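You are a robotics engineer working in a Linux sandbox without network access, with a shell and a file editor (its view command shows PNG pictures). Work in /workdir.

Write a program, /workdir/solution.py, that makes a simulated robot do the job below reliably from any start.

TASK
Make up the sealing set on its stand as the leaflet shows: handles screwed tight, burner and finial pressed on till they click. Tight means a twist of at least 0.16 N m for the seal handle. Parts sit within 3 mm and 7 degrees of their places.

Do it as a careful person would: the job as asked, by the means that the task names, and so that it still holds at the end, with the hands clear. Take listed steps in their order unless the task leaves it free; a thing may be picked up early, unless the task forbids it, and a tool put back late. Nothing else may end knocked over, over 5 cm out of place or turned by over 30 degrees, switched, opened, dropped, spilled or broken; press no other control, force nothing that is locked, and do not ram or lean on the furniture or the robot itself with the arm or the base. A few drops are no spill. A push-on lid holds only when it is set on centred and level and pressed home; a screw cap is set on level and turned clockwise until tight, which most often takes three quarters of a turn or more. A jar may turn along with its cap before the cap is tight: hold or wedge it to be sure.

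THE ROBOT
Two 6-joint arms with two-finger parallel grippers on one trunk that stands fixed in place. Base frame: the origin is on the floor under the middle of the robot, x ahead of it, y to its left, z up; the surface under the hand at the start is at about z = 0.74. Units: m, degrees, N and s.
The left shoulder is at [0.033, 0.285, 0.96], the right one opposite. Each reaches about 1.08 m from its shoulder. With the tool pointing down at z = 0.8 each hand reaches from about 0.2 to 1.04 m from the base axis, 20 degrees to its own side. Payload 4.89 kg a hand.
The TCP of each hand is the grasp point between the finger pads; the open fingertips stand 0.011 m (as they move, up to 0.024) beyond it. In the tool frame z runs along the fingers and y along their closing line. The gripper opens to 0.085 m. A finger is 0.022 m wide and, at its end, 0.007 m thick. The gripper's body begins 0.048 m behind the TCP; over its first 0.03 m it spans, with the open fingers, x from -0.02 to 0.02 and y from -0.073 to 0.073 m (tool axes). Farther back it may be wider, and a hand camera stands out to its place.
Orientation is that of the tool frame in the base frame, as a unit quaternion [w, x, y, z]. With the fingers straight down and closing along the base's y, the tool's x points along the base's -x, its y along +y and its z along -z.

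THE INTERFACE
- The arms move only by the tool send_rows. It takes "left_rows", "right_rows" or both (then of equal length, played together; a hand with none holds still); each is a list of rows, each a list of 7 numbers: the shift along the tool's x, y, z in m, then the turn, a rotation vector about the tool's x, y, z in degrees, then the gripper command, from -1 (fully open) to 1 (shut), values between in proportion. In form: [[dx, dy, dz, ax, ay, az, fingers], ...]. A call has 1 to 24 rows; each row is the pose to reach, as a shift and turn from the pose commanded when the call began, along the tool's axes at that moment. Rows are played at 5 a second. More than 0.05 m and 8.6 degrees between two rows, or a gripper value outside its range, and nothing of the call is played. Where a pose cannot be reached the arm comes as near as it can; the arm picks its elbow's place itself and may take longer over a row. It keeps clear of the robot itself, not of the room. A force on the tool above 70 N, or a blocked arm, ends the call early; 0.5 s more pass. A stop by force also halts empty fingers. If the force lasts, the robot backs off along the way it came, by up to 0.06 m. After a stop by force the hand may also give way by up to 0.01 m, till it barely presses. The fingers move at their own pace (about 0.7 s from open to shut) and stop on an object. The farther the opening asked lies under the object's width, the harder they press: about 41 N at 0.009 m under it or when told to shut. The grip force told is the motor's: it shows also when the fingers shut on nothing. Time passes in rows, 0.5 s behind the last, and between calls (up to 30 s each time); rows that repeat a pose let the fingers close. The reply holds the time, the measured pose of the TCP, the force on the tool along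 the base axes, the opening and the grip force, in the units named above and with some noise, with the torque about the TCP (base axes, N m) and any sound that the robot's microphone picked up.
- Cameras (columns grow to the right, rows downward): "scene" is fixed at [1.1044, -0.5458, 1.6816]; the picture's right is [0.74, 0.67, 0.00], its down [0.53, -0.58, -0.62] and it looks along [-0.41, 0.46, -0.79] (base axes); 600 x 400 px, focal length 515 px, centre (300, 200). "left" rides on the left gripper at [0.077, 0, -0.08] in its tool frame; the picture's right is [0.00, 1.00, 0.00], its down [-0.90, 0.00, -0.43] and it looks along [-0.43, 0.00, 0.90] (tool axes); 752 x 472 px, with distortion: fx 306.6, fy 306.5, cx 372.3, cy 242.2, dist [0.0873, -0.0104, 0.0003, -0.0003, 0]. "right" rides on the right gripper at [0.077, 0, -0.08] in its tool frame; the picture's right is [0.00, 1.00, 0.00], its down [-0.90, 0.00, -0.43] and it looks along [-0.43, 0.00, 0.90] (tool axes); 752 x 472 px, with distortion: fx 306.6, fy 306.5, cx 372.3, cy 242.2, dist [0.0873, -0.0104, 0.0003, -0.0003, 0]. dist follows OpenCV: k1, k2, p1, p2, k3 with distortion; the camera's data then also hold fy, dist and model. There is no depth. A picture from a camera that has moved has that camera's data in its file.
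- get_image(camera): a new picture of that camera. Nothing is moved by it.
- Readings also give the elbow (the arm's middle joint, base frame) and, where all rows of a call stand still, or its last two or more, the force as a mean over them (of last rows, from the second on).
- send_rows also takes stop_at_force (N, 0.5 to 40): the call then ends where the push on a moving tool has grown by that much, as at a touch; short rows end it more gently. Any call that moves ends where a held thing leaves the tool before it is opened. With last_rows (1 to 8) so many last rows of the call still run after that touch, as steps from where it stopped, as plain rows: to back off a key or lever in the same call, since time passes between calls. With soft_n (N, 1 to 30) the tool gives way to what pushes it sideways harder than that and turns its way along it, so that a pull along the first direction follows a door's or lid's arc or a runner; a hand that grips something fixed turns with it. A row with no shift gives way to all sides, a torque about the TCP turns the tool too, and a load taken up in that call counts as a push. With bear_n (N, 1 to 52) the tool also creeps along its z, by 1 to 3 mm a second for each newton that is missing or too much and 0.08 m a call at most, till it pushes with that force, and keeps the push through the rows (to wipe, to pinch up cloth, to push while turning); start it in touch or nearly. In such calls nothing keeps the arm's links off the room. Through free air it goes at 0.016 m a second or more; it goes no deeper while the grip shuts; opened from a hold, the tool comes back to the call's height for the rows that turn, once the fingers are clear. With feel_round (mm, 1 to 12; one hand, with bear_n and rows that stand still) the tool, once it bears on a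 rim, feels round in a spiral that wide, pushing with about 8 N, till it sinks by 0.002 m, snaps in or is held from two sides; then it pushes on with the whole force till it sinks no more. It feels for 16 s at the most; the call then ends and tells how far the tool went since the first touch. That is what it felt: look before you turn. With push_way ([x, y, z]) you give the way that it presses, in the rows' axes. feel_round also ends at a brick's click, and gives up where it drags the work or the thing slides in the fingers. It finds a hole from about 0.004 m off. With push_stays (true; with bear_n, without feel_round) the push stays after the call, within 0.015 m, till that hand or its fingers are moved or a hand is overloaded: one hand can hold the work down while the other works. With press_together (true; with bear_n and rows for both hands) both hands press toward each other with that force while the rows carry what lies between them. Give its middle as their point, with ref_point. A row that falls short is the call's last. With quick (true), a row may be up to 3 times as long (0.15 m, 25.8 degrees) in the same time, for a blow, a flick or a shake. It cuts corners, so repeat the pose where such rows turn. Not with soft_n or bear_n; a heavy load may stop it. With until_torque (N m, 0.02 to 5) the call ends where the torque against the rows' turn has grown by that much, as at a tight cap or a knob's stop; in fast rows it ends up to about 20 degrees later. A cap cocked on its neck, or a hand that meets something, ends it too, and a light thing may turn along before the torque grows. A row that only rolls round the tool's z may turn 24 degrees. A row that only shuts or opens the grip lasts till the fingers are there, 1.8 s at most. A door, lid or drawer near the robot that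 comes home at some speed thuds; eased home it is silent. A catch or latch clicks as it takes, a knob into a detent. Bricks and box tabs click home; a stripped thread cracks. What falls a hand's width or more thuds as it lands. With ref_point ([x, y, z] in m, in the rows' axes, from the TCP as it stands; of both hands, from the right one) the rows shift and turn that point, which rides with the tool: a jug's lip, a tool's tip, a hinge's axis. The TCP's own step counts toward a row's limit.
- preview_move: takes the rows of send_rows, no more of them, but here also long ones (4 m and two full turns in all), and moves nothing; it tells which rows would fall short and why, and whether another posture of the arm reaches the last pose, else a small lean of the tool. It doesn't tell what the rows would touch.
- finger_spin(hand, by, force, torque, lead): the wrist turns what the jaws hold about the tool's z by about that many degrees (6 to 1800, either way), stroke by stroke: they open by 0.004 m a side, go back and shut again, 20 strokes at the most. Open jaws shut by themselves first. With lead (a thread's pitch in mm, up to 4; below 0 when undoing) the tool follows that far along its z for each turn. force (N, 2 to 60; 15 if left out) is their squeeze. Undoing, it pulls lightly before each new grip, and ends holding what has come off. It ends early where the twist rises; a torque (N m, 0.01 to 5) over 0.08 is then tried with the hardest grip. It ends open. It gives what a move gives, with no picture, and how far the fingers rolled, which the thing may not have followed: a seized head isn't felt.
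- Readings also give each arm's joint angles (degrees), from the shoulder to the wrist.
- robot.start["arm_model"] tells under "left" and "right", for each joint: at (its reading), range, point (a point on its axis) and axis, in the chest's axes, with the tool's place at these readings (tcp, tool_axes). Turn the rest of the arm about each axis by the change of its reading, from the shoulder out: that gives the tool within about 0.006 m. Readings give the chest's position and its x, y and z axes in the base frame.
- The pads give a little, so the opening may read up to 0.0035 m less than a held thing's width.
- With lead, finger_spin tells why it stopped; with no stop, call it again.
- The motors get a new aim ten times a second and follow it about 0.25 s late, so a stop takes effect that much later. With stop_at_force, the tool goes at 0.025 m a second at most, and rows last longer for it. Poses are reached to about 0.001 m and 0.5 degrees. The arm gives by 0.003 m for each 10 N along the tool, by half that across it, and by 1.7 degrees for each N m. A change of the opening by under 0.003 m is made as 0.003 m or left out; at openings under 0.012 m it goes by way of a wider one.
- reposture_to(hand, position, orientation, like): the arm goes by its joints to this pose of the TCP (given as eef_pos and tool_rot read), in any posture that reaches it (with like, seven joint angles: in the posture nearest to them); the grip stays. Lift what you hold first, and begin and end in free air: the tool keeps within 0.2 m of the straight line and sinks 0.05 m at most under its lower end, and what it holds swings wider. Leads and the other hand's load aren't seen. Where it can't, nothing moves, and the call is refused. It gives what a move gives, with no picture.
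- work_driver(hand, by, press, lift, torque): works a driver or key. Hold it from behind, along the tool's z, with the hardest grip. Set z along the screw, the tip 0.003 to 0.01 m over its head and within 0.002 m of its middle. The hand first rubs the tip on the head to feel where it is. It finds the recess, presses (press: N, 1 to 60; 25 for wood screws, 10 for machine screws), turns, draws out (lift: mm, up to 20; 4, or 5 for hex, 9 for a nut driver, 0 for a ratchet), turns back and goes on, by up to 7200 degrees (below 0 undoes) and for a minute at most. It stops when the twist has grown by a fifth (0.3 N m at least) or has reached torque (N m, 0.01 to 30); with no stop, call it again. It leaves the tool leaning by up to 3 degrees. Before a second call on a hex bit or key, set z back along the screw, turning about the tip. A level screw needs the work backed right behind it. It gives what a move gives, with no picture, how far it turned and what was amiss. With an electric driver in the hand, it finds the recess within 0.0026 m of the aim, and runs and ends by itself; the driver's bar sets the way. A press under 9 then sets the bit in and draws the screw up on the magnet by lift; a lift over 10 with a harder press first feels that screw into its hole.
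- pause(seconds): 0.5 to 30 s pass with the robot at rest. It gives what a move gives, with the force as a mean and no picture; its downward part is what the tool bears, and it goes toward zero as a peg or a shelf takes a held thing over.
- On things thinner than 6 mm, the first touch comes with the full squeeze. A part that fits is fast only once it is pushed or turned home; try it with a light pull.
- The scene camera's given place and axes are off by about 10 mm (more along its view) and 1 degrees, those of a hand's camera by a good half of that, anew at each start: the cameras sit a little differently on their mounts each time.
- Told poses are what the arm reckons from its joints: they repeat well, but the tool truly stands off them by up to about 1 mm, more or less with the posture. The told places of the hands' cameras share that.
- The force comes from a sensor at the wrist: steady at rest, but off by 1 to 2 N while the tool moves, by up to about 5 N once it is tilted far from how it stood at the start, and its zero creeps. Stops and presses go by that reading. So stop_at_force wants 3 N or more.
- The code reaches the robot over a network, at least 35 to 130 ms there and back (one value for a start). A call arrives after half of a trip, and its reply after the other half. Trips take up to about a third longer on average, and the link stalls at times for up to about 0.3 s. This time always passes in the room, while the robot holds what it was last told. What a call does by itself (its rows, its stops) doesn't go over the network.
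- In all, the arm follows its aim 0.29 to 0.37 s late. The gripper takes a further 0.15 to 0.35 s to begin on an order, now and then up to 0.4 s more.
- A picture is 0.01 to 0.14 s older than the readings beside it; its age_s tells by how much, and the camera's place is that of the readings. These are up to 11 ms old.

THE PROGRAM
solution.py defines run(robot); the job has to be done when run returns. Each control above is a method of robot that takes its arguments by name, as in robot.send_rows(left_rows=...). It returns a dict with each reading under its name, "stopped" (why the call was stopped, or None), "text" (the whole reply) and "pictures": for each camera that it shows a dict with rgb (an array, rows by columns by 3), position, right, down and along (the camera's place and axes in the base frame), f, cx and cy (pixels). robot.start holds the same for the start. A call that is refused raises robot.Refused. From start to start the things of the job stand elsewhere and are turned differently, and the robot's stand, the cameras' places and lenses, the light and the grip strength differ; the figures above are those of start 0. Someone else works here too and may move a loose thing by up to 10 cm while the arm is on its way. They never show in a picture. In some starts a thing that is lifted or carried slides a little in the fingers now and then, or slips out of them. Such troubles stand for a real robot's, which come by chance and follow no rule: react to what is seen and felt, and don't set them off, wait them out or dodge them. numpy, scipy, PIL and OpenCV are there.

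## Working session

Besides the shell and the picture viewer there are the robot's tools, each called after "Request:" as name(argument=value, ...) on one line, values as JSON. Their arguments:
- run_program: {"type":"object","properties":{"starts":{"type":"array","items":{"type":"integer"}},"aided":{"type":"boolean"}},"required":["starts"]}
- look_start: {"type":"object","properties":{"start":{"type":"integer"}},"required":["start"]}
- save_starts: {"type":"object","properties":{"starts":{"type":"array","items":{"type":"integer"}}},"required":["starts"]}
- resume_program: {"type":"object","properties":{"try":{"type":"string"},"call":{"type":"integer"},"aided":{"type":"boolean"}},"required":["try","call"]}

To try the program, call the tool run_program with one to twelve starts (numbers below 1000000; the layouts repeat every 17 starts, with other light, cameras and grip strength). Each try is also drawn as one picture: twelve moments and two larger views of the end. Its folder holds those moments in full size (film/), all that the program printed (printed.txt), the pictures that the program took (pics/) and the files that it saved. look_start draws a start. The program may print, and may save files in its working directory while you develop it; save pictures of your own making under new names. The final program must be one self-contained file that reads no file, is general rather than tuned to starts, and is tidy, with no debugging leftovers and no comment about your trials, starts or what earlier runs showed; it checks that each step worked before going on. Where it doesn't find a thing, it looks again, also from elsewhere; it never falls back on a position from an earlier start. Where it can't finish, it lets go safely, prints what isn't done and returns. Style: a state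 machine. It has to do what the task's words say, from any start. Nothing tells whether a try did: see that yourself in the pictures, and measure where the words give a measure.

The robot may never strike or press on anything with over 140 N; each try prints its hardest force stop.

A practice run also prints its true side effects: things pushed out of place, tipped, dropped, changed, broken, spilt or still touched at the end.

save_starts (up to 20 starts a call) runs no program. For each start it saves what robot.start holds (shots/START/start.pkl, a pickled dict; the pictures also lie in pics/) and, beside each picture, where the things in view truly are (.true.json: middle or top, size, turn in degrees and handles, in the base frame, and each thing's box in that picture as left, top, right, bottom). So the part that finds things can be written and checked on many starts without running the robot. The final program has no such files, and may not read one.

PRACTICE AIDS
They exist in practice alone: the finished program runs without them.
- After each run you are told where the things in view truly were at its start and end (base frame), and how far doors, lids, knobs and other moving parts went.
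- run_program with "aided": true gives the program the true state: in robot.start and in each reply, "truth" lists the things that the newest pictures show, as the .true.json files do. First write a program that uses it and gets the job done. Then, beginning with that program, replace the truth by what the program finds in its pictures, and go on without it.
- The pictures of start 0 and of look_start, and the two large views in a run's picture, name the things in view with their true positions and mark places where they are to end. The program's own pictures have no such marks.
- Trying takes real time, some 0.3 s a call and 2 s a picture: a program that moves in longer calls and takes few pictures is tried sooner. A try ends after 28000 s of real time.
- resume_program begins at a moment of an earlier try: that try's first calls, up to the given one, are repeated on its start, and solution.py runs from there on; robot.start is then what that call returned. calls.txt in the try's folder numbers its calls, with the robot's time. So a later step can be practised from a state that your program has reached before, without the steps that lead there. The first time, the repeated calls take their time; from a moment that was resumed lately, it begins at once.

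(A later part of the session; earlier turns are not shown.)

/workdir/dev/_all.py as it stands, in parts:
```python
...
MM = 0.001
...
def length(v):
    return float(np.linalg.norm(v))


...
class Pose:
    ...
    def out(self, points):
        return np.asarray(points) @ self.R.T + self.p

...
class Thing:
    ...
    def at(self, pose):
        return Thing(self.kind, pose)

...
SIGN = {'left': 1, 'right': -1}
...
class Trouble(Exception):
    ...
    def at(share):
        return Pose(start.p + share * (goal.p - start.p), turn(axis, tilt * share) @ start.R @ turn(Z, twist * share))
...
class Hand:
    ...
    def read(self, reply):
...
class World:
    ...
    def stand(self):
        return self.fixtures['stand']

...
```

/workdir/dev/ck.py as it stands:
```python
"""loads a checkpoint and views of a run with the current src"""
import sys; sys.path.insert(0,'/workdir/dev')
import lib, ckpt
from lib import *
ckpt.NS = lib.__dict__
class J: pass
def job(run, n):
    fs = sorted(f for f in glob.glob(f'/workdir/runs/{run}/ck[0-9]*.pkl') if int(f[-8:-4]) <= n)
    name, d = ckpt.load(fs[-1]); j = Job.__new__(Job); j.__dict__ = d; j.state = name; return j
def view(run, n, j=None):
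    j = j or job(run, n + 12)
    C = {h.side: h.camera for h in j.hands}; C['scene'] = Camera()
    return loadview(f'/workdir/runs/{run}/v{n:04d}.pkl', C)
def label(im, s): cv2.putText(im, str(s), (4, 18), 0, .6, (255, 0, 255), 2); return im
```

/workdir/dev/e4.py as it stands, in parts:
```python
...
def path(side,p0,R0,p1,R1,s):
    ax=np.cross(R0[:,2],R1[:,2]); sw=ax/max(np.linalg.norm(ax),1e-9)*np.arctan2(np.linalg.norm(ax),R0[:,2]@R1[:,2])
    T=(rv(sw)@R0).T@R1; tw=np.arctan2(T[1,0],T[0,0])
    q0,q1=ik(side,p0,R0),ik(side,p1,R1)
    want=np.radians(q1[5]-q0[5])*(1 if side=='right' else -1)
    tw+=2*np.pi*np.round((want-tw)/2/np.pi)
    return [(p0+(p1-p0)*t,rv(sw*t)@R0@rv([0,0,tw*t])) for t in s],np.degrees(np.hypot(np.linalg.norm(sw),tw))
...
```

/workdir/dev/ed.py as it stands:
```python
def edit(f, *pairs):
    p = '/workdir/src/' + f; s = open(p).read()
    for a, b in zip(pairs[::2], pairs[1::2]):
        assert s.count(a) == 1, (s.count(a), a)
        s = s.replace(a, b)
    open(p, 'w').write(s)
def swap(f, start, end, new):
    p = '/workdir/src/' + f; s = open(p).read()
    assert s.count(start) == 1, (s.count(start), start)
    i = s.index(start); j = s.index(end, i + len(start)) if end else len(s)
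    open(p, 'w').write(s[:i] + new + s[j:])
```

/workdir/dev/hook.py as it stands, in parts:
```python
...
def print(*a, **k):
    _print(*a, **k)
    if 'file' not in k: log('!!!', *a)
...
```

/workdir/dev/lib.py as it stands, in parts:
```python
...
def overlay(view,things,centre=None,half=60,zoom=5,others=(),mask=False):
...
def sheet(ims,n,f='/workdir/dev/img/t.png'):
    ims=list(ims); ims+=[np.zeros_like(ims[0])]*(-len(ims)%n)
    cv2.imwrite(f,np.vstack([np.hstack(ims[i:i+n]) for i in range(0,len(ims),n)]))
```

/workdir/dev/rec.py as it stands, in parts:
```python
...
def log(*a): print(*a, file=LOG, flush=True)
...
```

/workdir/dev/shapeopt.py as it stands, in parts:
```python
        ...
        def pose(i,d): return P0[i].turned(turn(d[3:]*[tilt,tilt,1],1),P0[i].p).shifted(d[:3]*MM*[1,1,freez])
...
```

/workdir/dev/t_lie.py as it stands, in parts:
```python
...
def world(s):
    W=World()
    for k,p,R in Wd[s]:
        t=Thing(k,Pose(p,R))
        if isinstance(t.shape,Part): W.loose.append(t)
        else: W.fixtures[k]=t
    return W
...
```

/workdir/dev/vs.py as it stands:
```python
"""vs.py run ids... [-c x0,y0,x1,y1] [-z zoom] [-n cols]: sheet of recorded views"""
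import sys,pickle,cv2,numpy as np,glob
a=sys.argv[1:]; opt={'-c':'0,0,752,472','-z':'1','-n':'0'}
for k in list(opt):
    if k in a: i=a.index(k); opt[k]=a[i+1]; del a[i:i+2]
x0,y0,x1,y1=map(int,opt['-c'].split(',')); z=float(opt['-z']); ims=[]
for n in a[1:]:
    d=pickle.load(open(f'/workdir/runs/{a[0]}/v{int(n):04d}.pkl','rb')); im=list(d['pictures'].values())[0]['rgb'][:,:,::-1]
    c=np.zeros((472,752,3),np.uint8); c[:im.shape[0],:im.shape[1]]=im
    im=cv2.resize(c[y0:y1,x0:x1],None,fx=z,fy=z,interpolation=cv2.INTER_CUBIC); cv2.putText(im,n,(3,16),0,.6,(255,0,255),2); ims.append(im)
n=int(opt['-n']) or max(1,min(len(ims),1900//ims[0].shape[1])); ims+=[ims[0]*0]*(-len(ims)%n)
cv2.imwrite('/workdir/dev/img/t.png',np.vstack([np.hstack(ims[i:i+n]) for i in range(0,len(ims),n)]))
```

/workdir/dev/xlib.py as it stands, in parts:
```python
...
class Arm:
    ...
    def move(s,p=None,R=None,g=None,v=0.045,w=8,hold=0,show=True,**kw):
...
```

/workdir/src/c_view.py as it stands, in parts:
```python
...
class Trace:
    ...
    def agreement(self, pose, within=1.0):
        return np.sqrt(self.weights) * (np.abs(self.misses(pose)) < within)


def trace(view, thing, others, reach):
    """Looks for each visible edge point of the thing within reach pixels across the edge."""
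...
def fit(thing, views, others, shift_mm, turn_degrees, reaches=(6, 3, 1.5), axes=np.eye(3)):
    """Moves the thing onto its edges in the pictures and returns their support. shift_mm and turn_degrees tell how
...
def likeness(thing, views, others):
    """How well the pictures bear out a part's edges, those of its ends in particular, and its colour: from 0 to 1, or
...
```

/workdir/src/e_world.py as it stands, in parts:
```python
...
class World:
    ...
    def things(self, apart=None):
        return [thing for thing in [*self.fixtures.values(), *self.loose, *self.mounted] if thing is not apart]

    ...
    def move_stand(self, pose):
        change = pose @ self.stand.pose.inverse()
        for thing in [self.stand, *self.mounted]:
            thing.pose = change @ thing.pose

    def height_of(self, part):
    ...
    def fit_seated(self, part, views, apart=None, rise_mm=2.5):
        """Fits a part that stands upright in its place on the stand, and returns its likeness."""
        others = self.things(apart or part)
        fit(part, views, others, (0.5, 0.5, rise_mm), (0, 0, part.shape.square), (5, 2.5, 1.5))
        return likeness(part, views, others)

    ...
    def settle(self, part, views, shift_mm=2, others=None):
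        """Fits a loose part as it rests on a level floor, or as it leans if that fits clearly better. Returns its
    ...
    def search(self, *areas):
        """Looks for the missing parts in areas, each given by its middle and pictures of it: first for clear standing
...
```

```bash
cd /workdir && grep -v "^#" runs/020_start34/log.txt | awk '/!!! baton 1/{f=1} f' | grep -v "settle\|find_tray" | sed -n 5,34p | cut -c1-210; for r in 34 35 36 42; do echo $r $(grep -B3 "stand is not clearly" runs/020_start$r/log.txt | grep picture | cut -d' ' -f1 | tr -d '#' | tr '\n' ' '); done
```

```text
   fit_seated 0.0s: red baton like 0.0 d=[0.08 0.02 0.05] at [-97.98 -50.64  12.26]
   search 1.1s missing {}
       red baton [726.29 145.54 750.75] tilt 90.0 az 107 yaw 106.9
== CHOOSE [baton 1 (red)] after call 714
== PLAN [baton 1 (red)] after call 714
   plan_step 0.1s: left cost 1.3 pitch 0 tip [ 0.  0. 32.] open 21.0 final True pick [632.45 228.2  745.  ] tilt 0.0 az 0 yaw 83.5 goal [843.42  36.44 756.6 ] tilt 0.0 az 0 yaw -166.9
== APPROACH [baton 1 (red)] after call 714
== GRASP [baton 1 (red)] after call 716
== CARRY [baton 1 (red)] after call 720
   fit_held 0.0s: d=[-0.02 -0.26 -0.2 ] turn=[ 0.11  0.3  -0.01] sup=(0.7755101919174194, 98)
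   refit_stand 0.0s: False [758.05 -34.51 743.53] tilt 0.0 az 0 yaw -166.9
!!! baton 1 (red), CARRY: the stand is not clearly seen
== RECOVER [baton 1 (red)] after call 722
   plan_aside 0.6s: left cost 0.0 pitch 0 tip [ 0.  0. 32.] open 21.0 final False pick [632.45 228.2  745.  ] tilt 0.0 az 0 yaw 83.5 goal [758.05 265.49 745.  ] tilt 0.0 az 0 yaw 0.0
== CARRY [baton 1 (red)] after call 724
   fit_held 0.0s: d=[ 0.04 -0.18 -0.15] turn=[-0.11  0.03 -0.05] sup=(0.8568433523178101, 98)
== SET_DOWN [baton 1 (red)] after call 726
   lower_to 0.0s: short 0.4 slid -0.3
== CHOOSE [baton 1 (red)] after call 730
== PLAN [baton 1 (red)] after call 730
   plan_step 0.1s: left cost 0.6 pitch 0 tip [ 0.  0. 32.] open 21.0 final True pick [758.05 265.49 745.  ] tilt 0.0 az 0 yaw 0.0 goal [843.42  36.44 756.6 ] tilt 0.0 az 0 yaw -77.6
== APPROACH [baton 1 (red)] after call 730
== GRASP [baton 1 (red)] after call 732
== CARRY [baton 1 (red)] after call 736
   fit_held 0.0s: d=[ 0.28 -0.3  -0.29] turn=[0.15 0.21 0.01] sup=(0.7857142686843872, 98)
   refit_stand 0.0s: False [758.05 -34.51 743.53] tilt 0.0 az 0 yaw -166.9
!!! baton 1 (red), CARRY: the stand is not clearly seen
== RECOVER [baton 1 (red)] after call 738
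   plan_aside 0.4s: left cost 0.1 pitch 0 tip [ 0.  0. 32.] open 21.0 final False pick [758.05 265.49 745.  ] tilt 0.0 az 0 yaw 0.0 goal [558.05  65.49 740.  ] tilt 0.0 az 0 yaw 0.0
== CARRY [baton 1 (red)] after call 740
34 722 738 754 770 786 803 824 849 853 869 885 901 934 951 968 984 1000 1016 1050 1066 1082 1101 1117 1142
35 1133 1137 1156 1172 1188 1204 1220 1254 1270 1286 1302 1318 1334 1367 1384 1400 1416 1432 1448 1481 1497 1513 1529 1545 1561
36 851 867
42 682 700 716 722
```

```bash
cd /workdir; for r in 34 35 36 42; do echo $r; awk '/picture/{p=$1} /^==/{s=$2} /refit_stand/{gsub(/[\[\]]/," "); k=sprintf("%s %.0f %.0f %.0f %.0f",$3,$4,$5,$6,$NF); if($3=="True" && (($4-x)^2+($5-y)^2+($6-z)^2>2.5)) print "  ",p,s,$4,$5,$6,$NF; x=$4;y=$5;z=$6}' runs/020_start$r/log.txt | head -12; done; cd dev; python3 vs.py 020_start34 722 -z .6; cp img/t.png img/a.png; python3 vs.py 020_start35 1133 -z .6; cp img/t.png img/b.png; python3 vs.py 020_start36 851 -z .6; cp img/t.png img/c.png; python3 vs.py 020_start42 682 -z .6; python3 -c "
import cv2,numpy as np
cv2.imwrite('img/t.png',np.hstack([cv2.imread(f'img/{n}.png') for n in 'abct']))"
```

```text
34
   #50 CARRY 759.05 -35.55 739.34 -166.9
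   #714 FIND 758.05 -34.51 743.53 -166.9
35
   #59 FIND 676.77 -91.37 740.23 0.9
   #189 FIND 675.33 -92.2 740.31 0.9
   #197 CARRY 677.03 -92.42 740.08 0.8
   #428 FIND 676.24 -90.26 740.11 0.9
   #459 FIND 676.43 -92.24 740.14 0.9
36
   #58 FIND 722.08 -43.53 738.54 73.2
   #101 CARRY 723.11 -42.31 737.33 73.1
   #136 CARRY 723.73 -43.65 739.56 73.0
   #358 FIND 722.07 -43.74 738.72 73.2
   #812 CARRY 722.8 -45.05 739.39 73.1
   #883 CARRY 722.65 -43.21 736.4 73.1
42
   #49 CARRY 771.46 259.37 739.79 20.0
   #354 FIND 772.15 259.04 739.53 20.1
   #672 CARRY 771.21 260.78 742.33 20.0
```

View /workdir/dev/img/t.png

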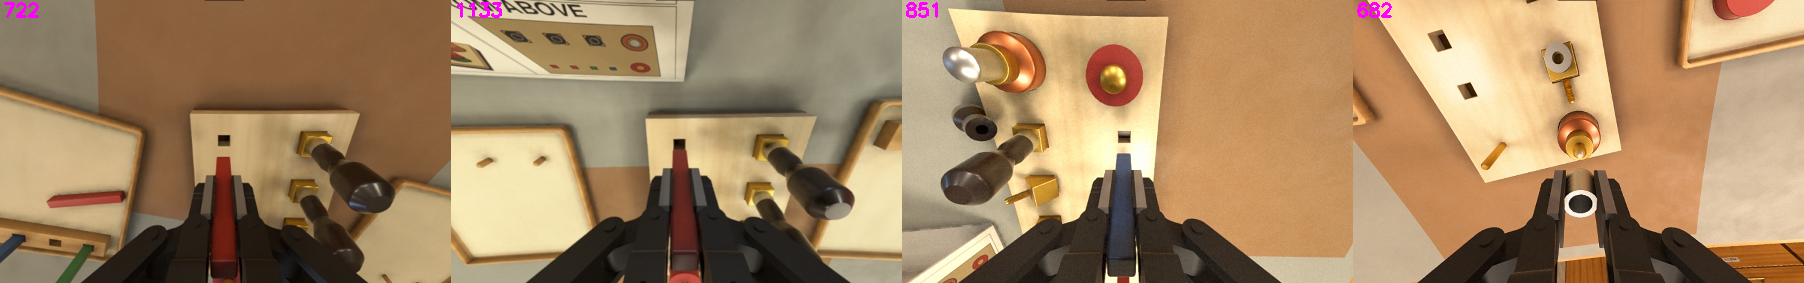

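```bash
cd /workdir/dev && cat > t1.py <<'EOF'
from ck import *
for run,n in (('020_start34',722),('020_start35',1133),('020_start35',1156),('020_start36',851),('020_start42',682)):
    j=job(run,n); v=view(run,n,j); W=j.world; p=j.move.part; v.carried=[p]; o=[]
    for z in (None,.74):
        s=W.stand.at(Pose(W.stand.pose.p,W.stand.pose.R))
        if z: s.pose.p[2]=z
        r=fit(s,[v],W.loose+W.mounted,(2,2,1),(0,0,1),(4,2.5,1.5)); o+=[np.round(r,2),s.pose.p*1000]
    print(run,n,*o,[(t.kind,round(t.tilt)) for t in W.loose if length(t.middle-W.stand.middle)<.15])
EOF
python3 t1.py; grep -v "^#" ../runs/020_start35/log.txt | grep '!!!\|FORCED' | cut -c5-70 | uniq -c | awk '/baton 1/{exit} {print}'
```

```text
020_start34 722 [1. 4.] [758.12 -34.83 743.51] [1. 4.] [758.04 -34.5  740.  ] [('red baton', 0)]
020_start35 1133 [ 0.27 87.  ] [675.24 -90.77 738.38] [ 0.26 87.  ] [675.27 -91.   738.66] [('red baton', 0)]
020_start35 1156 [  0.22 175.  ] [675.8  -93.14 739.61] [  0.26 174.  ] [675.15 -93.46 741.02] [('red baton', 0)]
020_start36 851 [  0.51 168.  ] [722.16 -43.81 736.25] [  0.51 168.  ] [722.21 -43.79 736.35] [('blue baton', 0)]
020_start42 682 [  0.12 121.  ] [771.59 260.53 742.75] [  0.15 118.  ] [772.23 258.7  740.49] [('ferrule', 45), ('snuffer', 0)]
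      1 ORCED DROP at row 14 of 17
      1 die 1, CARRY: the right arm was stopped on its way
      1 ORCED DROP at row 7 of 13
      1 die 2, CARRY: the right arm was stopped on its way
      1 ORCED DROP at row 0 of 10
      1 ferrule 3, CARRY: the right arm was stopped on its way
      1 ORCED DROP at row 11 of 19
      1 handle 2, CARRY: the right arm was stopped on its way
      1 ORCED DROP at row 9 of 14
      1 lamp, CARRY: the left arm was stopped on its way
      1 lamp, FIND: the part is nowhere to be seen
      1 lamp, APPROACH: the part is not where it was
      1 lamp, INSERT: the part has slipped out
      2 lamp, APPROACH: the part is not where it was
      1 ORCED DROP at row 4 of 14
      1 burner, CARRY: the left arm was stopped on its way
      1 ORCED DROP at row 4 of 18
      1 red spool, CARRY: the left arm was stopped on its way
      1 red spool, CHECK: the part is not in its place
      2 red spool, APPROACH: the part is not where it was
      1 red spool, GRASP: the fingers shut to 0 mm, not on the part
      1 red spool, APPROACH: the part is not where it was
      1 red spool, GRASP: the fingers shut to 0 mm, not on the part
      1 red spool, FIND: the part is nowhere to be seen
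      2 red spool, APPROACH: the part is not where it was
      1 red spool, FIND: the part is nowhere to be seen
      2 red spool, APPROACH: the part is not where it was
      1 SKIPPED red spool
```

```bash
cd /workdir/dev && cat > t1.py <<'EOF'
from ck import *
for n in (100,400,500,600,722):
    R=job('020_start34',n).world.stand.pose.R; print(n,np.abs(R@R.T-np.eye(3)).max())
EOF
python3 t1.py; cd ..; sh(){ awk -v a="$2" -v b="$3" '$0~a{f=1} f&&$0~b{exit} f' runs/$1/log.txt | awk '/picture/{p=p" "$1;next} /^#/{next} /settle|find_tray|refit_stand|== (CHOOSE|RECOVER|PLAN)/{next} {print $0 (p?"  <"p">":""); p=""}' | cut -c1-${W:-190}; }; declare -f sh > dev/sh.sh; sh 020_start34 '!!! lamp' 'PLAN .burner' | grep -v "fit_seated.*like 0.0\|like None"
```

```text
100 1.7985612998927536e-14
400 3.1860973859210162e-09
500 7.74221369681527e-07
600 0.0005642483489562977
722 0.12816147159014246
!!! lamp, CARRY: the left arm was stopped on its way
== FIND [lamp] after call 354
   fit_seated 0.1s: lamp like 0.39 d=[-0.63 -0.67  2.97] at [94.76 43.51 16.97]  < #356 #358 #360>
   search 33.9s missing {'lamp': 1}
   search 7.7s missing {'lamp': 1}  < #362 #364 #366>
   search 1.6s missing {}  < #369 #371 #373>
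       lamp [ 686.65 -123.76  789.5 ] tilt 90.0 az 121 yaw 120.9
   plan_step 20.9s: right cost 11.1 pitch 45 tip [-3.  0. 26.] open 52.7 final True pick [ 686.65 -123.76  789.5 ] tilt 90.0 az 121 yaw -122.6 goal [676.51 -99.11 754.22] tilt 0.0 az 0 yaw 1
== APPROACH [lamp] after call 373
!!! lamp, APPROACH: the part is not where it was  < #375>
== FIND [lamp] after call 377
   fit_seated 0.1s: lamp like 0.41 d=[-0.3   0.7  -1.13] at [94.13 42.25 12.87]  < #379 #381 #383>
   search 33.4s missing {'lamp': 1}
   search 5.7s missing {'lamp': 1}  < #386 #388 #390>
   search 1.6s missing {}  < #393 #395 #397>
       lamp [ 685.98 -125.1   789.5 ] tilt 90.0 az 117 yaw 117.3
   plan_step 21.1s: right cost 11.3 pitch 45 tip [ 6.  0. 28.] open 52.7 final True pick [ 685.98 -125.1   789.5 ] tilt 90.0 az 117 yaw 117.3 goal [677.25 -98.81 753.52] tilt 0.0 az 0 yaw 88
== APPROACH [lamp] after call 397
!!! lamp, APPROACH: the part is not where it was  < #399>
== FIND [lamp] after call 401
   fit_seated 0.1s: lamp like 0.38 d=[ 0.04  0.39 -0.19] at [93.87 42.63 13.81]  < #403 #405 #407>
   search 34.5s missing {'lamp': 1}
   search 8.0s missing {'lamp': 1}  < #410 #412 #414>
   search 33.6s missing {'lamp': 1}  < #417 #419 #421>
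   fit_seated 0.1s: lamp like 0.42 d=[-0.23  0.32  0.96] at [94.15 42.64 14.96]  < #423 #425 #427>
   search 32.4s missing {'lamp': 1}
   fit_seated 0.1s: lamp like 0.43 d=[-0.08  0.1   2.06] at [94.06 42.89 16.06]  < #429 #431 #433>
   search 17.7s missing {'lamp': 1}
   search 5.2s missing {'lamp': 1}  < #436 #438 #440>
   search 9.6s missing {'lamp': 1}  < #443 #445 #447>
   fit_seated 0.1s: lamp like 0.41 d=[-1.33  0.82  3.11] at [95.11 41.9  17.11]  < #449 #451 #453>
   search 35.1s missing {'lamp': 1}
   search 4.1s missing {'lamp': 1}  < #455 #457 #459>
   search 16.3s missing {'lamp': 1}  < #461 #463 #465>
!!! lamp, FIND: the part is nowhere to be seen
== FIND [lamp] after call 466
   search 7.8s missing {'lamp': 1}  < #469 #471 #473>
   search 1.6s missing {}  < #476 #478 #480>
       lamp [669.92 -94.71 789.5 ] tilt 90.0 az -62 yaw -61.8
   plan_step 18.9s: right cost 11.2 pitch 45 tip [ 6.  0. 28.] open 52.7 final True pick [669.92 -94.71 789.5 ] tilt 90.0 az -62 yaw -61.8 goal [677.27 -98.88 753.6 ] tilt 0.0 az 0 yaw 88.0
== APPROACH [lamp] after call 480
== GRASP [lamp] after call 482  < #482>
== CARRY [lamp] after call 486
   fit_held 0.4s: d=[ 1.27 -0.   -0.18] turn=[ 0.22 -0.03 -0.22] sup=(0.5427192449569702, 174)  < #488>
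== INSERT [lamp] after call 488
   lower_to 0.0s: short 22.2 slid 0.8
   is_caught 0.0s: False
!!! lamp, INSERT: the part has slipped out
== FIND [lamp] after call 498
   fit_seated 0.1s: lamp like 0.21 d=[-0.76 -0.78 -8.64] at [94.92 43.59  5.36]  < #500 #502 #504>
   search 0.2s missing {}
       lamp [678.39 -68.53 768.  ] tilt 0.0 az 0 yaw 0.0
   plan_step 2.1s: right cost 1.2 pitch 0 tip [ 0.  0. 20.] open 52.7 final True pick [678.39 -68.53 768.  ] tilt 0.0 az 0 yaw -15.0 goal [677.13 -98.86 753.4 ] tilt 0.0 az 0 yaw 13.0
== APPROACH [lamp] after call 504
== GRASP [lamp] after call 506  < #506>
== CARRY [lamp] after call 510
   fit_held 0.1s: d=[ 0.09 -0.28  0.06] turn=[-0.08  0.24 -0.  ] sup=(0.6619904637336731, 202)  < #512>
== INSERT [lamp] after call 512
   lower_to 0.0s: short 0.9 slid 0.1
== CHECK [lamp] after call 516
   fit_seated 0.0s: lamp like 0.8 d=[-0.41  0.11  1.25] at [94.37 42.8  15.25]  < #517>
```

```bash
cd /workdir && . dev/sh.sh && sh 020_start35 '!!! lamp' 'PLAN .burner' | grep -v "fit_seated.*like 0.[0-4]\|like None\|missing {'" | cut -c1-150; echo; sh 020_start36 '!!! die 2' 'PLAN .die 3' | grep -v "fit_seated.*like 0.0\|like None" | head -26 | cut -c1-200; echo; sh 020_start42 '!!! die 3' 'PLAN .ferrule 1' | cut -c1-200
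```

```text
!!! lamp, CARRY: the left arm was stopped on its way
== FIND [lamp] after call 377
!!! lamp, FIND: the part is nowhere to be seen
== FIND [lamp] after call 441
   search 1.1s missing {}  < #468 #470 #472>
       lamp [767.28 -18.24 789.5 ] tilt 90.0 az -68 yaw -68.4
   plan_step 18.0s: right cost 12.6 pitch 45 tip [ 3.  0. 26.] open 52.7 final True pick [767.28 -18.24 789.5 ] tilt 90.0 az -68 yaw -68.4 goal [770.1
== APPROACH [lamp] after call 472
!!! lamp, APPROACH: the part is not where it was  < #475>
== FIND [lamp] after call 477
   search 27.5s missing {}  < #485 #487 #489>
       lamp [760.83 -28.99 783.59] tilt 82.7 az -59 yaw -44.6
   plan_step 8.7s: right cost 11.6 pitch 45 tip [-3.  0. 24.] open 52.7 final True pick [760.83 -28.99 783.59] tilt 82.7 az -59 yaw 120.6 goal [770.37
== APPROACH [lamp] after call 489
== GRASP [lamp] after call 491  < #491>
== CARRY [lamp] after call 495
   fit_held 0.4s: d=[-3.6  -0.1   6.15] turn=[ 0.06 -1.7   0.06] sup=(0.6966899633407593, 186)  < #497>
== INSERT [lamp] after call 497
   lower_to 0.0s: short 18.5 slid 6.4
   is_caught 0.0s: False
!!! lamp, INSERT: the part has slipped out
== FIND [lamp] after call 507
   search 24.5s missing {}  < #515 #517 #519>
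       lamp [754.95 -25.93 801.94] tilt 130.0 az -65 yaw 114.8
   plan_step 79.9s: right cost 13.5 pitch 90 tip [ 3.  0. 24.] open 52.7 final False pick [754.95 -25.93 801.94] tilt 130.0 az -65 yaw 114.8 goal [ 67
== APPROACH [lamp] after call 519
!!! lamp, APPROACH: the part is not where it was  < #521>
== FIND [lamp] after call 523
   search 12.7s missing {}  < #556 #558 #560>
       lamp [774.79 -19.07 801.94] tilt 130.0 az -119 yaw 60.8
   plan_step 45.0s: left cost 14.8 pitch 135 tip [ 6.  0. 28.] open 52.7 final False pick [774.79 -19.07 801.94] tilt 130.0 az -119 yaw 60.8 goal [452
== APPROACH [lamp] after call 560
== GRASP [lamp] after call 562  < #562>
== CARRY [lamp] after call 566
   fit_held 0.4s: d=[-0.81 -0.36 -4.12] turn=[-0.09 14.88 -0.07] sup=(0.6131111979484558, 139)  < #568>
== SET_DOWN [lamp] after call 568
   lower_to 0.0s: short 8.1 slid -6.3
   plan_step 24.1s: left cost 11.2 pitch 45 tip [ 6.  0. 26.] open 52.7 final True pick [452.49  90.37 761.5 ] tilt 90.0 az -80 yaw -80.0 goal [770.03
== APPROACH [lamp] after call 572
!!! lamp, APPROACH: the part is not where it was  < #574>
== FIND [lamp] after call 576
   search 1.4s missing {}  < #578 #580 #582>
       lamp [445.29 110.45 761.5 ] tilt 90.0 az -67 yaw -66.7
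   plan_step 23.1s: left cost 11.1 pitch 45 tip [ 6.  0. 26.] open 52.7 final True pick [445.29 110.45 761.5 ] tilt 90.0 az -67 yaw -66.7 goal [770.03
== APPROACH [lamp] after call 582
== GRASP [lamp] after call 584  < #584>
== CARRY [lamp] after call 588
   fit_held 0.5s: d=[0.01 0.04 1.11] turn=[-0.36 -2.58  0.34] sup=(0.7672887444496155, 193)  < #590>
== INSERT [lamp] after call 590
   lower_to 0.0s: short 12.0 slid 1.3
   is_caught 0.0s: True
   lower_to 0.0s: short 1.7 slid 1.3
== CHECK [lamp] after call 599
   fit_seated 0.0s: lamp like 0.75 d=[-0.03 -0.04  0.26] at [93.99 42.96 14.26]  < #600>

!!! die 2, CARRY: the right arm was stopped on its way
== FIND [die 2] after call 87
   fit_seated 0.1s: die like 0.55 d=[ 1.02 -1.02  9.7 ] at [-36.68  43.73  23.7 ]  < #89 #91 #93>
   search 45.7s missing {'die': 1}
   plan_step 8.8s: right cost 13.0 pitch 45 tip [ 3.  0. 41.] open 16.6 final True pick [ 672.41 -195.59  749.19] tilt 51.4 az 72 yaw 71.7 goal [668.61 -65.13 752.64] tilt 0.0 az 0 yaw 73.2
== APPROACH [die 2] after call 93
== GRASP [die 2] after call 95  < #95>
== CARRY [die 2] after call 99
   fit_held 0.0s: d=[-0.08 -0.05  0.16] turn=[-0.14  0.03  0.12] sup=(0.8679245114326477, 106)  < #101>
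== INSERT [die 2] after call 101
   lower_to 0.0s: short 30.8 slid 0.0
   is_caught 0.0s: False
   lower_to 0.0s: short 30.7 slid 0.0
   is_caught 0.0s: False
   lower_to 0.0s: short 30.8 slid 0.0
   is_caught 0.0s: False
!!! die 2, INSERT: the part does not go in
   plan_aside 0.7s: right cost 4.3 pitch 45 tip [ 3.  0. 41.] open 16.6 final False pick [ 672.41 -195.59  749.19] tilt 51.4 az 72 yaw 71.7 goal [563.11 -22.31 740.  ] tilt 0.0 az 0 yaw -90.
== CARRY [die 2] after call 118
   fit_held 0.2s: d=[ 0.39  0.38 -0.82] turn=[-0.03  0.2   0.42] sup=(0.6126241683959961, 106)  < #120>
== SET_DOWN [die 2] after call 120
   lower_to 0.0s: short -6.9 slid -0.3
   plan_step 11.7s: left cost 6.8 pitch 0 tip [ 0.  0. 29.] open 16.6 final True pick [563.11 -22.31 740.  ] tilt 0.0 az 0 yaw -0.0 goal [669.6  -63.71 751.33] tilt 0.0 az 0 yaw -16.9
== APPROACH [die 2] after call 127
== GRASP [die 2] after call 130  < #130>
== CARRY [die 2] after call 134

!!! die 3, CARRY: the left arm was stopped on its way
== FIND [die 3] after call 83
   fit_seated 0.1s: die like 0.0 d=[-0.04 -0.1  -7.75] at [25.93 44.92  6.25]  < #85 #87 #89>
   search 38.3s missing {}
       die [817.03 136.39 746.85] tilt 20.1 az 122 yaw 117.8
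   plan_step 2.3s: left cost 5.8 pitch 0 tip [ 0.  0. 18.] open 35.0 final True pick [817.03 136.39 746.85] tilt 20.1 az 122 yaw -62.2 goal [780.23 311.04 753.9 ] tilt 0.0 az 0 yaw 19.9
== APPROACH [die 3] after call 89
== GRASP [die 3] after call 91  < #91>
== CARRY [die 3] after call 95
   fit_held 0.5s: d=[-0.06 -0.25  1.76] turn=[ 0.37  0.18 -0.04] sup=(0.6015748381614685, 128)  < #97>
== INSERT [die 3] after call 97
   lower_to 0.0s: short 6.9 slid 1.8
   is_caught 0.0s: True
   lower_to 0.0s: short 6.6 slid 1.8
   is_caught 0.0s: True
== CHECK [die 3] after call 109
   fit_seated 0.0s: die like 0.43 d=[-0.11 -0.23  0.25] at [25.82 44.82 14.25]  < #110>
```

```bash
cd /workdir/dev && cat > t1.py <<'EOF'
from ck import *
ims=[]
for run,ns,at in (('020_start34',(356,358,488),(94,43,35)),('020_start35',(485,515,517),(94,43,35)),('020_start36',(89,91,101),(-36,45,35)),('020_start42',(91,),None),('020_start42',(97,110),(26,45,45))):
    for n in ns:
        j=job(run,n); v=view(run,n,j); c=j.world.stand.pose.out(np.array(at)*MM) if at else j.move.part.middle
        h=int(np.clip(.055*306/length(c-v.pose.p),50,100)); T=[j.move.part] if n in(488,97,110) or not at else []
        if n in (488,97): c=T[0].middle; v.carried=T
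        ims.append(label(cv2.resize(overlay(v,T,c,h,3),(300,300)),f'{run[-2:]} {n}'))
sheet(ims,6)
EOF
python3 t1.py; cd ..; sed -n '/^#488/,/^#497/p' runs/020_start34/log.txt | cut -c1-330 | grep "^#"; sed -n '/^#97 /,/^#109/p' runs/020_start42/log.txt | grep "^#" | cut -c1-150
```

```text
#488 picture right
#489 t=1291.4 send_r r 2 q p=[ 677.2 -106.2  832.7] F=[0.5, 2.2, -0.9] T=[-0.31, 0.02, 0.14] w=40.0/40.1
#490 t=1293.3 send_r r 13 {'stop_at_force': 4} p=[ 677.4 -106.6  820. ] F=[0.3, 1.4, -1.4] T=[-0.19, 0.01, 0.11] w=39.1/36.1 stopped in row 7 (right hand): the force on the tool changed by as much as was asked; the commanded pose now lies on the row's line, as far along as the tool got
#491 t=1294.9 send_r r 4 {} p=[ 675.1 -106.7  821.5] F=[0.9, 1.5, -1.6] T=[-0.16, 0.08, 0.19] w=39.1/36.2
#492 t=1296.5 send_r r 4 {} p=[ 679.9 -107.2  821.4] F=[0.4, 1.8, -0.7] T=[-0.29, 0.02, 0.13] w=39.1/37.0
#493 t=1298.0 send_r r 4 {} p=[ 677.3 -106.9  822. ] F=[0.9, 2.5, -0.7] T=[-0.36, 0.07, 0.19] w=39.1/36.9
#494 t=1300.9 send_r r 4 {'bear_n': 10, 'feel_round': 3, 'push_way': [0.7068298255905316, -0.005479149998407023, 0.7073622258070131]} p=[ 677.5 -107.5  817.3] F=[0.3, 2.2, 0.3] T=[-0.34, 0.01, 0.14] w=0.0/27.3 the right tool went since the first touch: [0.0, -0.0007, -0.0017] stopped in row 4 (right hand): the held thing left th
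#495 t=1302.0 send_r r 8 {'stop_at_force': 4} p=[ 677.6 -107.6  816.8] F=[0.4, 1.8, 0.1] T=[-0.29, 0.02, 0.14] w=0.0/28.5 stopped in row 3 (right hand): the force on the tool changed by as much as was asked; the commanded pose now lies on the row's line, as far along as the tool got
#496 t=1303.2 send_r r 2 {} p=[ 677.7 -107.7  817.1] F=[0.3, 1.9, 0.3] T=[-0.31, 0.01, 0.12] w=0.0/28.4
#497 t=1305.0 send_r r 1 {} p=[ 677.7 -107.7  817.1] F=[0.5, 1.7, 0.3] T=[-0.29, 0.03, 0.14] w=8.0/0.1
#97 picture left
#98 t=222.5 send_r l 2 q p=[779.8 310.4 842.3] F=[0.5, 0.0, -1.9] T=[0.0, 0.07, 0.0] w=26.0/45.9
#99 t=226.0 send_r l 16 {'stop_at_force': 4} p=[779.7 310.4 805.1] F=[-0.6, -0.7, -0.3] T=[0.09, -0.05, 0.0] w=26.0/45.4 stopped in row 15 (left hand)
#100 t=227.4 send_r l 4 {} p=[779.4 311.8 805.3] F=[1.2, -4.7, -3.1] T=[-0.03, -0.05, -0.05] w=26.0/46.0
#101 t=228.9 send_r l 4 {} p=[780.1 310.3 806. ] F=[-2.6, 3.7, -0.8] T=[0.29, 0.03, -0.06] w=26.0/46.6
#102 t=230.3 send_r l 4 {} p=[779.9 310.6 806.3] F=[-0.8, 0.7, -2.5] T=[0.12, 0.0, -0.02] w=26.0/46.0
#103 t=231.8 send_r l 4 {'bear_n': 10, 'push_way': [0.0031529226391663707, -0.00626035543952254, 0.9999754332125376]} p=[779.5 310.3 804.7] F=[-5.7, -
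#104 t=232.8 send_r l 3 {'stop_at_force': 4} p=[779.6 310.3 804.8] F=[-0.5, -1.1, 0.6] T=[0.18, 0.04, -0.02] w=26.0/46.1 stopped in row 2 (left hand):
#105 t=234.3 send_r l 4 {} p=[779.5 311.9 804.7] F=[1.5, -5.7, -2.2] T=[-0.04, 0.07, -0.06] w=26.0/46.2
#106 t=235.7 send_r l 4 {} p=[780.3 310.4 805.4] F=[-3.3, 4.1, -1.0] T=[0.17, 0.07, -0.08] w=26.0/45.5
#107 t=237.2 send_r l 4 {} p=[779.8 311.  805.2] F=[-2.1, -1.7, -1.6] T=[-0.05, 0.07, -0.03] w=26.0/45.9
#108 t=238.4 send_r l 1 {} p=[779.8 311.1 805.3] F=[0.2, -0.4, -0.2] T=[0.08, 0.03, 0.0] w=35.2/0.1
#109 t=240.0 send_r l 5 q p=[780.5 310.6 845.7] F=[0.5, -0.8, -0.9] T=[0.12, 0.07, -0.02] w=35.2/0.1
```

View /workdir/dev/img/t.png

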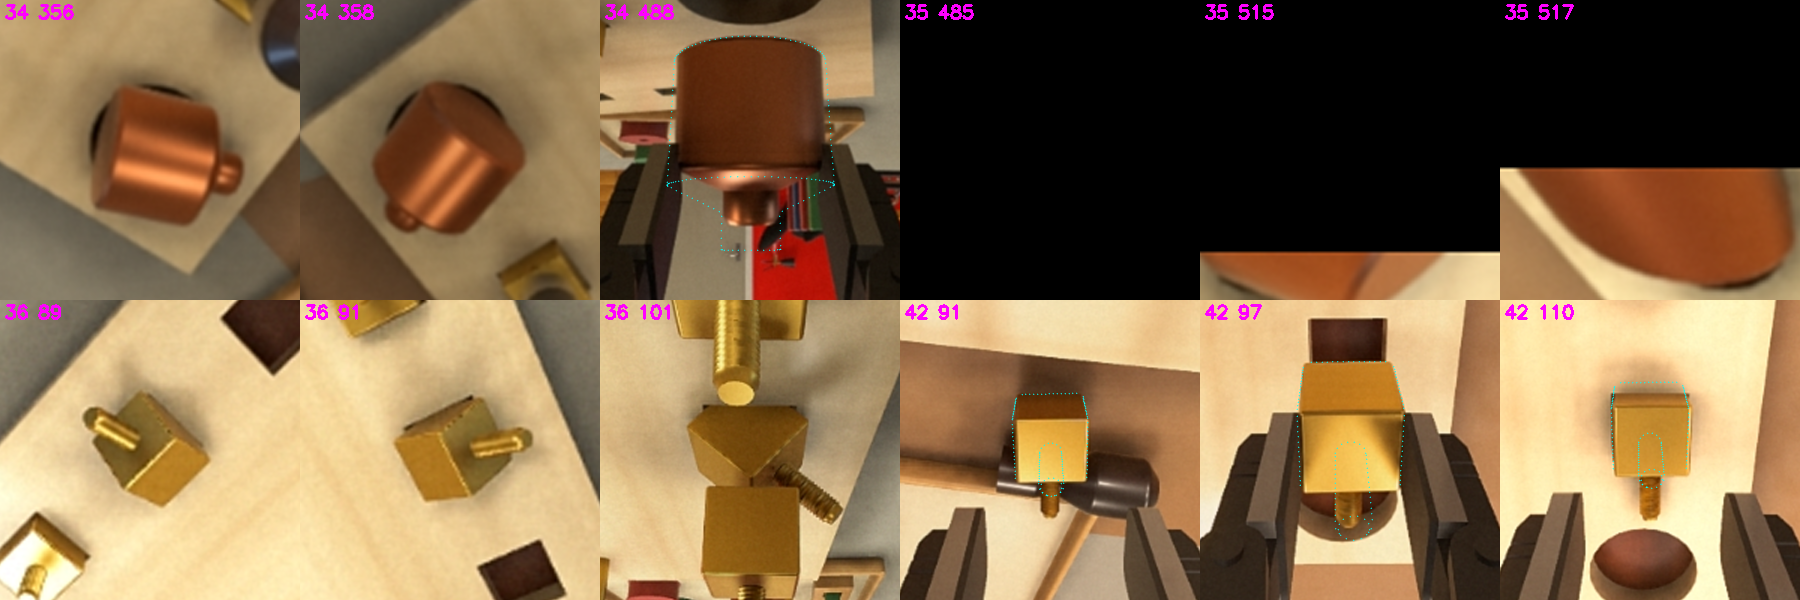

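```bash
cd /workdir/dev && python3 - <<'EOF'
from ed import *
edit('e_world.py','''        for thing in [self.stand, *self.mounted]:
            thing.pose = change @ thing.pose
''','''        self.stand.pose = pose
        for part in self.mounted:
            part.pose = change @ part.pose
''')
EOF
cat > t1.py <<'EOF'
"""support of the upper part for true cases"""
from ck import *
import re
S={}
def parts(q,V,o):
    T=[trace(v,q,o,1.5) for v in V]; a=np.concatenate([t.agreement(q.pose) for t in T]); up=np.concatenate([t.points[:,2] for t in T])>.6*q.shape.height
    return [likeness(q,V,o) or 0,(a[up].sum()+2*a.mean())/(up.sum()+2),(a[~up].sum()+2*a.mean())/((~up).sum()+2)]
for d in sorted(glob.glob('/workdir/runs/01[5-9]_*')):
    run=os.path.basename(d); L=open(d+'/log.txt').read()
    cases=[]
    for m in re.finditer(r'== APPROACH \[([^]]*)\] after call (\d+)\n(?:#\d+ t=.*\n)*#(\d+) picture.*\n(?:   .*\n)*== GRASP',L): cases.append(('pick',int(m[3]),int(m[3])))
    for m in re.finditer(r'== CHECK \[([^]]*)\] after call (\d+)\n#(\d+) picture.*\n(?:   .*\n)*== CHOOSE',L): cases.append(('seat',int(m[2]),int(m[3])))
    for what,n0,n in cases:
        j=job(run,n0); w=j.world; p=j.move.part if what=='pick' else j.step.part
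        if p.shape.reversible: continue
        v=view(run,n,j); q=p.at(p.pose)
        w.settle(q,[v],3,w.things(p)) if what=='pick' else w.fit_seated(q,[v],apart=p)
        S.setdefault((p.kind,what),[]).append(parts(q,[v],w.things(p)))
    m=re.search(r'== CHOOSE \[\] after call (\d+)',L)
    if m:
        j=job(run,int(m[1])); W=j.world
        pics=[(int(n),c) for n,c in re.findall(r'#(\d+) picture (left|right)',L[:m.start()])][-16:]
        V={c:[view(run,n,j) for n,cc in pics if cc==c][5:] for c in SIGN}
        for p in W.loose:
            if not p.shape.reversible: S.setdefault((p.kind,'surv'),[]).append(parts(p,V['right' if p.kind in('die','handle') else 'left'],W.things(p)))
for k in sorted(S): r=np.array(S[k]); print(*k,len(r),'median',np.median(r,0),'min',r.min(0),'5%',np.percentile(r,5,axis=0))
j=job('020_start42',109); p=j.step.part; v=view('020_start42',110,j); j.world.fit_seated(p,[v]); print(parts(p,[v],j.world.things(p)))
j=job('020_start42',91); p=j.move.part; print(parts(p,[view('020_start42',91,j)],j.world.things(p)),parts(p,[view('020_start42',n,j) for n in (85,87,89)],j.world.things(p)))
EOF
python3 t1.py 2>&1 | grep -v Warn | sed 's/np.float64//g'
```

```text
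burner pick 19 median [0.87 0.82 0.97] min [0.55 0.54 0.81] 5% [0.6  0.74 0.9 ]
burner seat 18 median [0.8  0.8  0.94] min [0.71 0.67 0.89] 5% [0.73 0.71 0.89]
burner surv 19 median [0.85 0.79 0.92] min [0.5  0.59 0.56] 5% [0.56 0.64 0.73]
die pick 63 median [0.92 0.93 0.96] min [0.84 0.7  0.81] 5% [0.87 0.78 0.87]
die seat 60 median [0.82 0.9  0.87] min [0.64 0.66 0.67] 5% [0.69 0.75 0.71]
die surv 60 median [0.89 0.91 0.92] min [0.43 0.54 0.5 ] 5% [0.7  0.79 0.78]
finial pick 18 median [0.82 0.77 0.97] min [0.75 0.65 0.81] 5% [0.77 0.67 0.86]
finial seat 13 median [0.55 0.73 0.96] min [0.47 0.5  0.81] 5% [0.5  0.52 0.82]
finial surv 20 median [0.93 0.91 1.  ] min [0.75 0.66 0.84] 5% [0.76 0.7  0.84]
handle pick 84 median [0.92 0.98 0.93] min [0.27 0.26 0.28] 5% [0.57 0.54 0.74]
handle seat 57 median [0.92 1.   0.88] min [0.63 0.91 0.58] 5% [0.81 0.93 0.73]
handle surv 59 median [0.91 0.97 0.93] min [0.43 0.45 0.46] 5% [0.69 0.72 0.73]
lamp pick 19 median [0.84 0.82 0.96] min [0.57 0.51 0.64] 5% [0.62 0.56 0.84]
lamp seat 19 median [0.8  0.84 0.91] min [0.64 0.68 0.82] 5% [0.7  0.75 0.86]
lamp surv 20 median [0.84 0.85 0.88] min [0.44 0.64 0.49] 5% [0.69 0.74 0.78]
snuffer pick 20 median [0.82 0.99 0.69] min [0.75 0.97 0.56] 5% [0.76 0.98 0.59]
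snuffer seat 18 median [0.98 1.   0.97] min [0.83 0.79 0.89] 5% [0.86 0.88 0.9 ]
snuffer surv 20 median [0.91 1.   0.85] min [0.57 0.49 0.64] 5% [0.64 0.93 0.78]
[0.43161717583151427, (0.33317611528479535), (0.6723791758219401)]
[0.6133880615234375, (0.35061596809549533), (0.7521554325403792)] [0.6157655715942383, (0.3003639179271656), (0.7743376842519855)]
```

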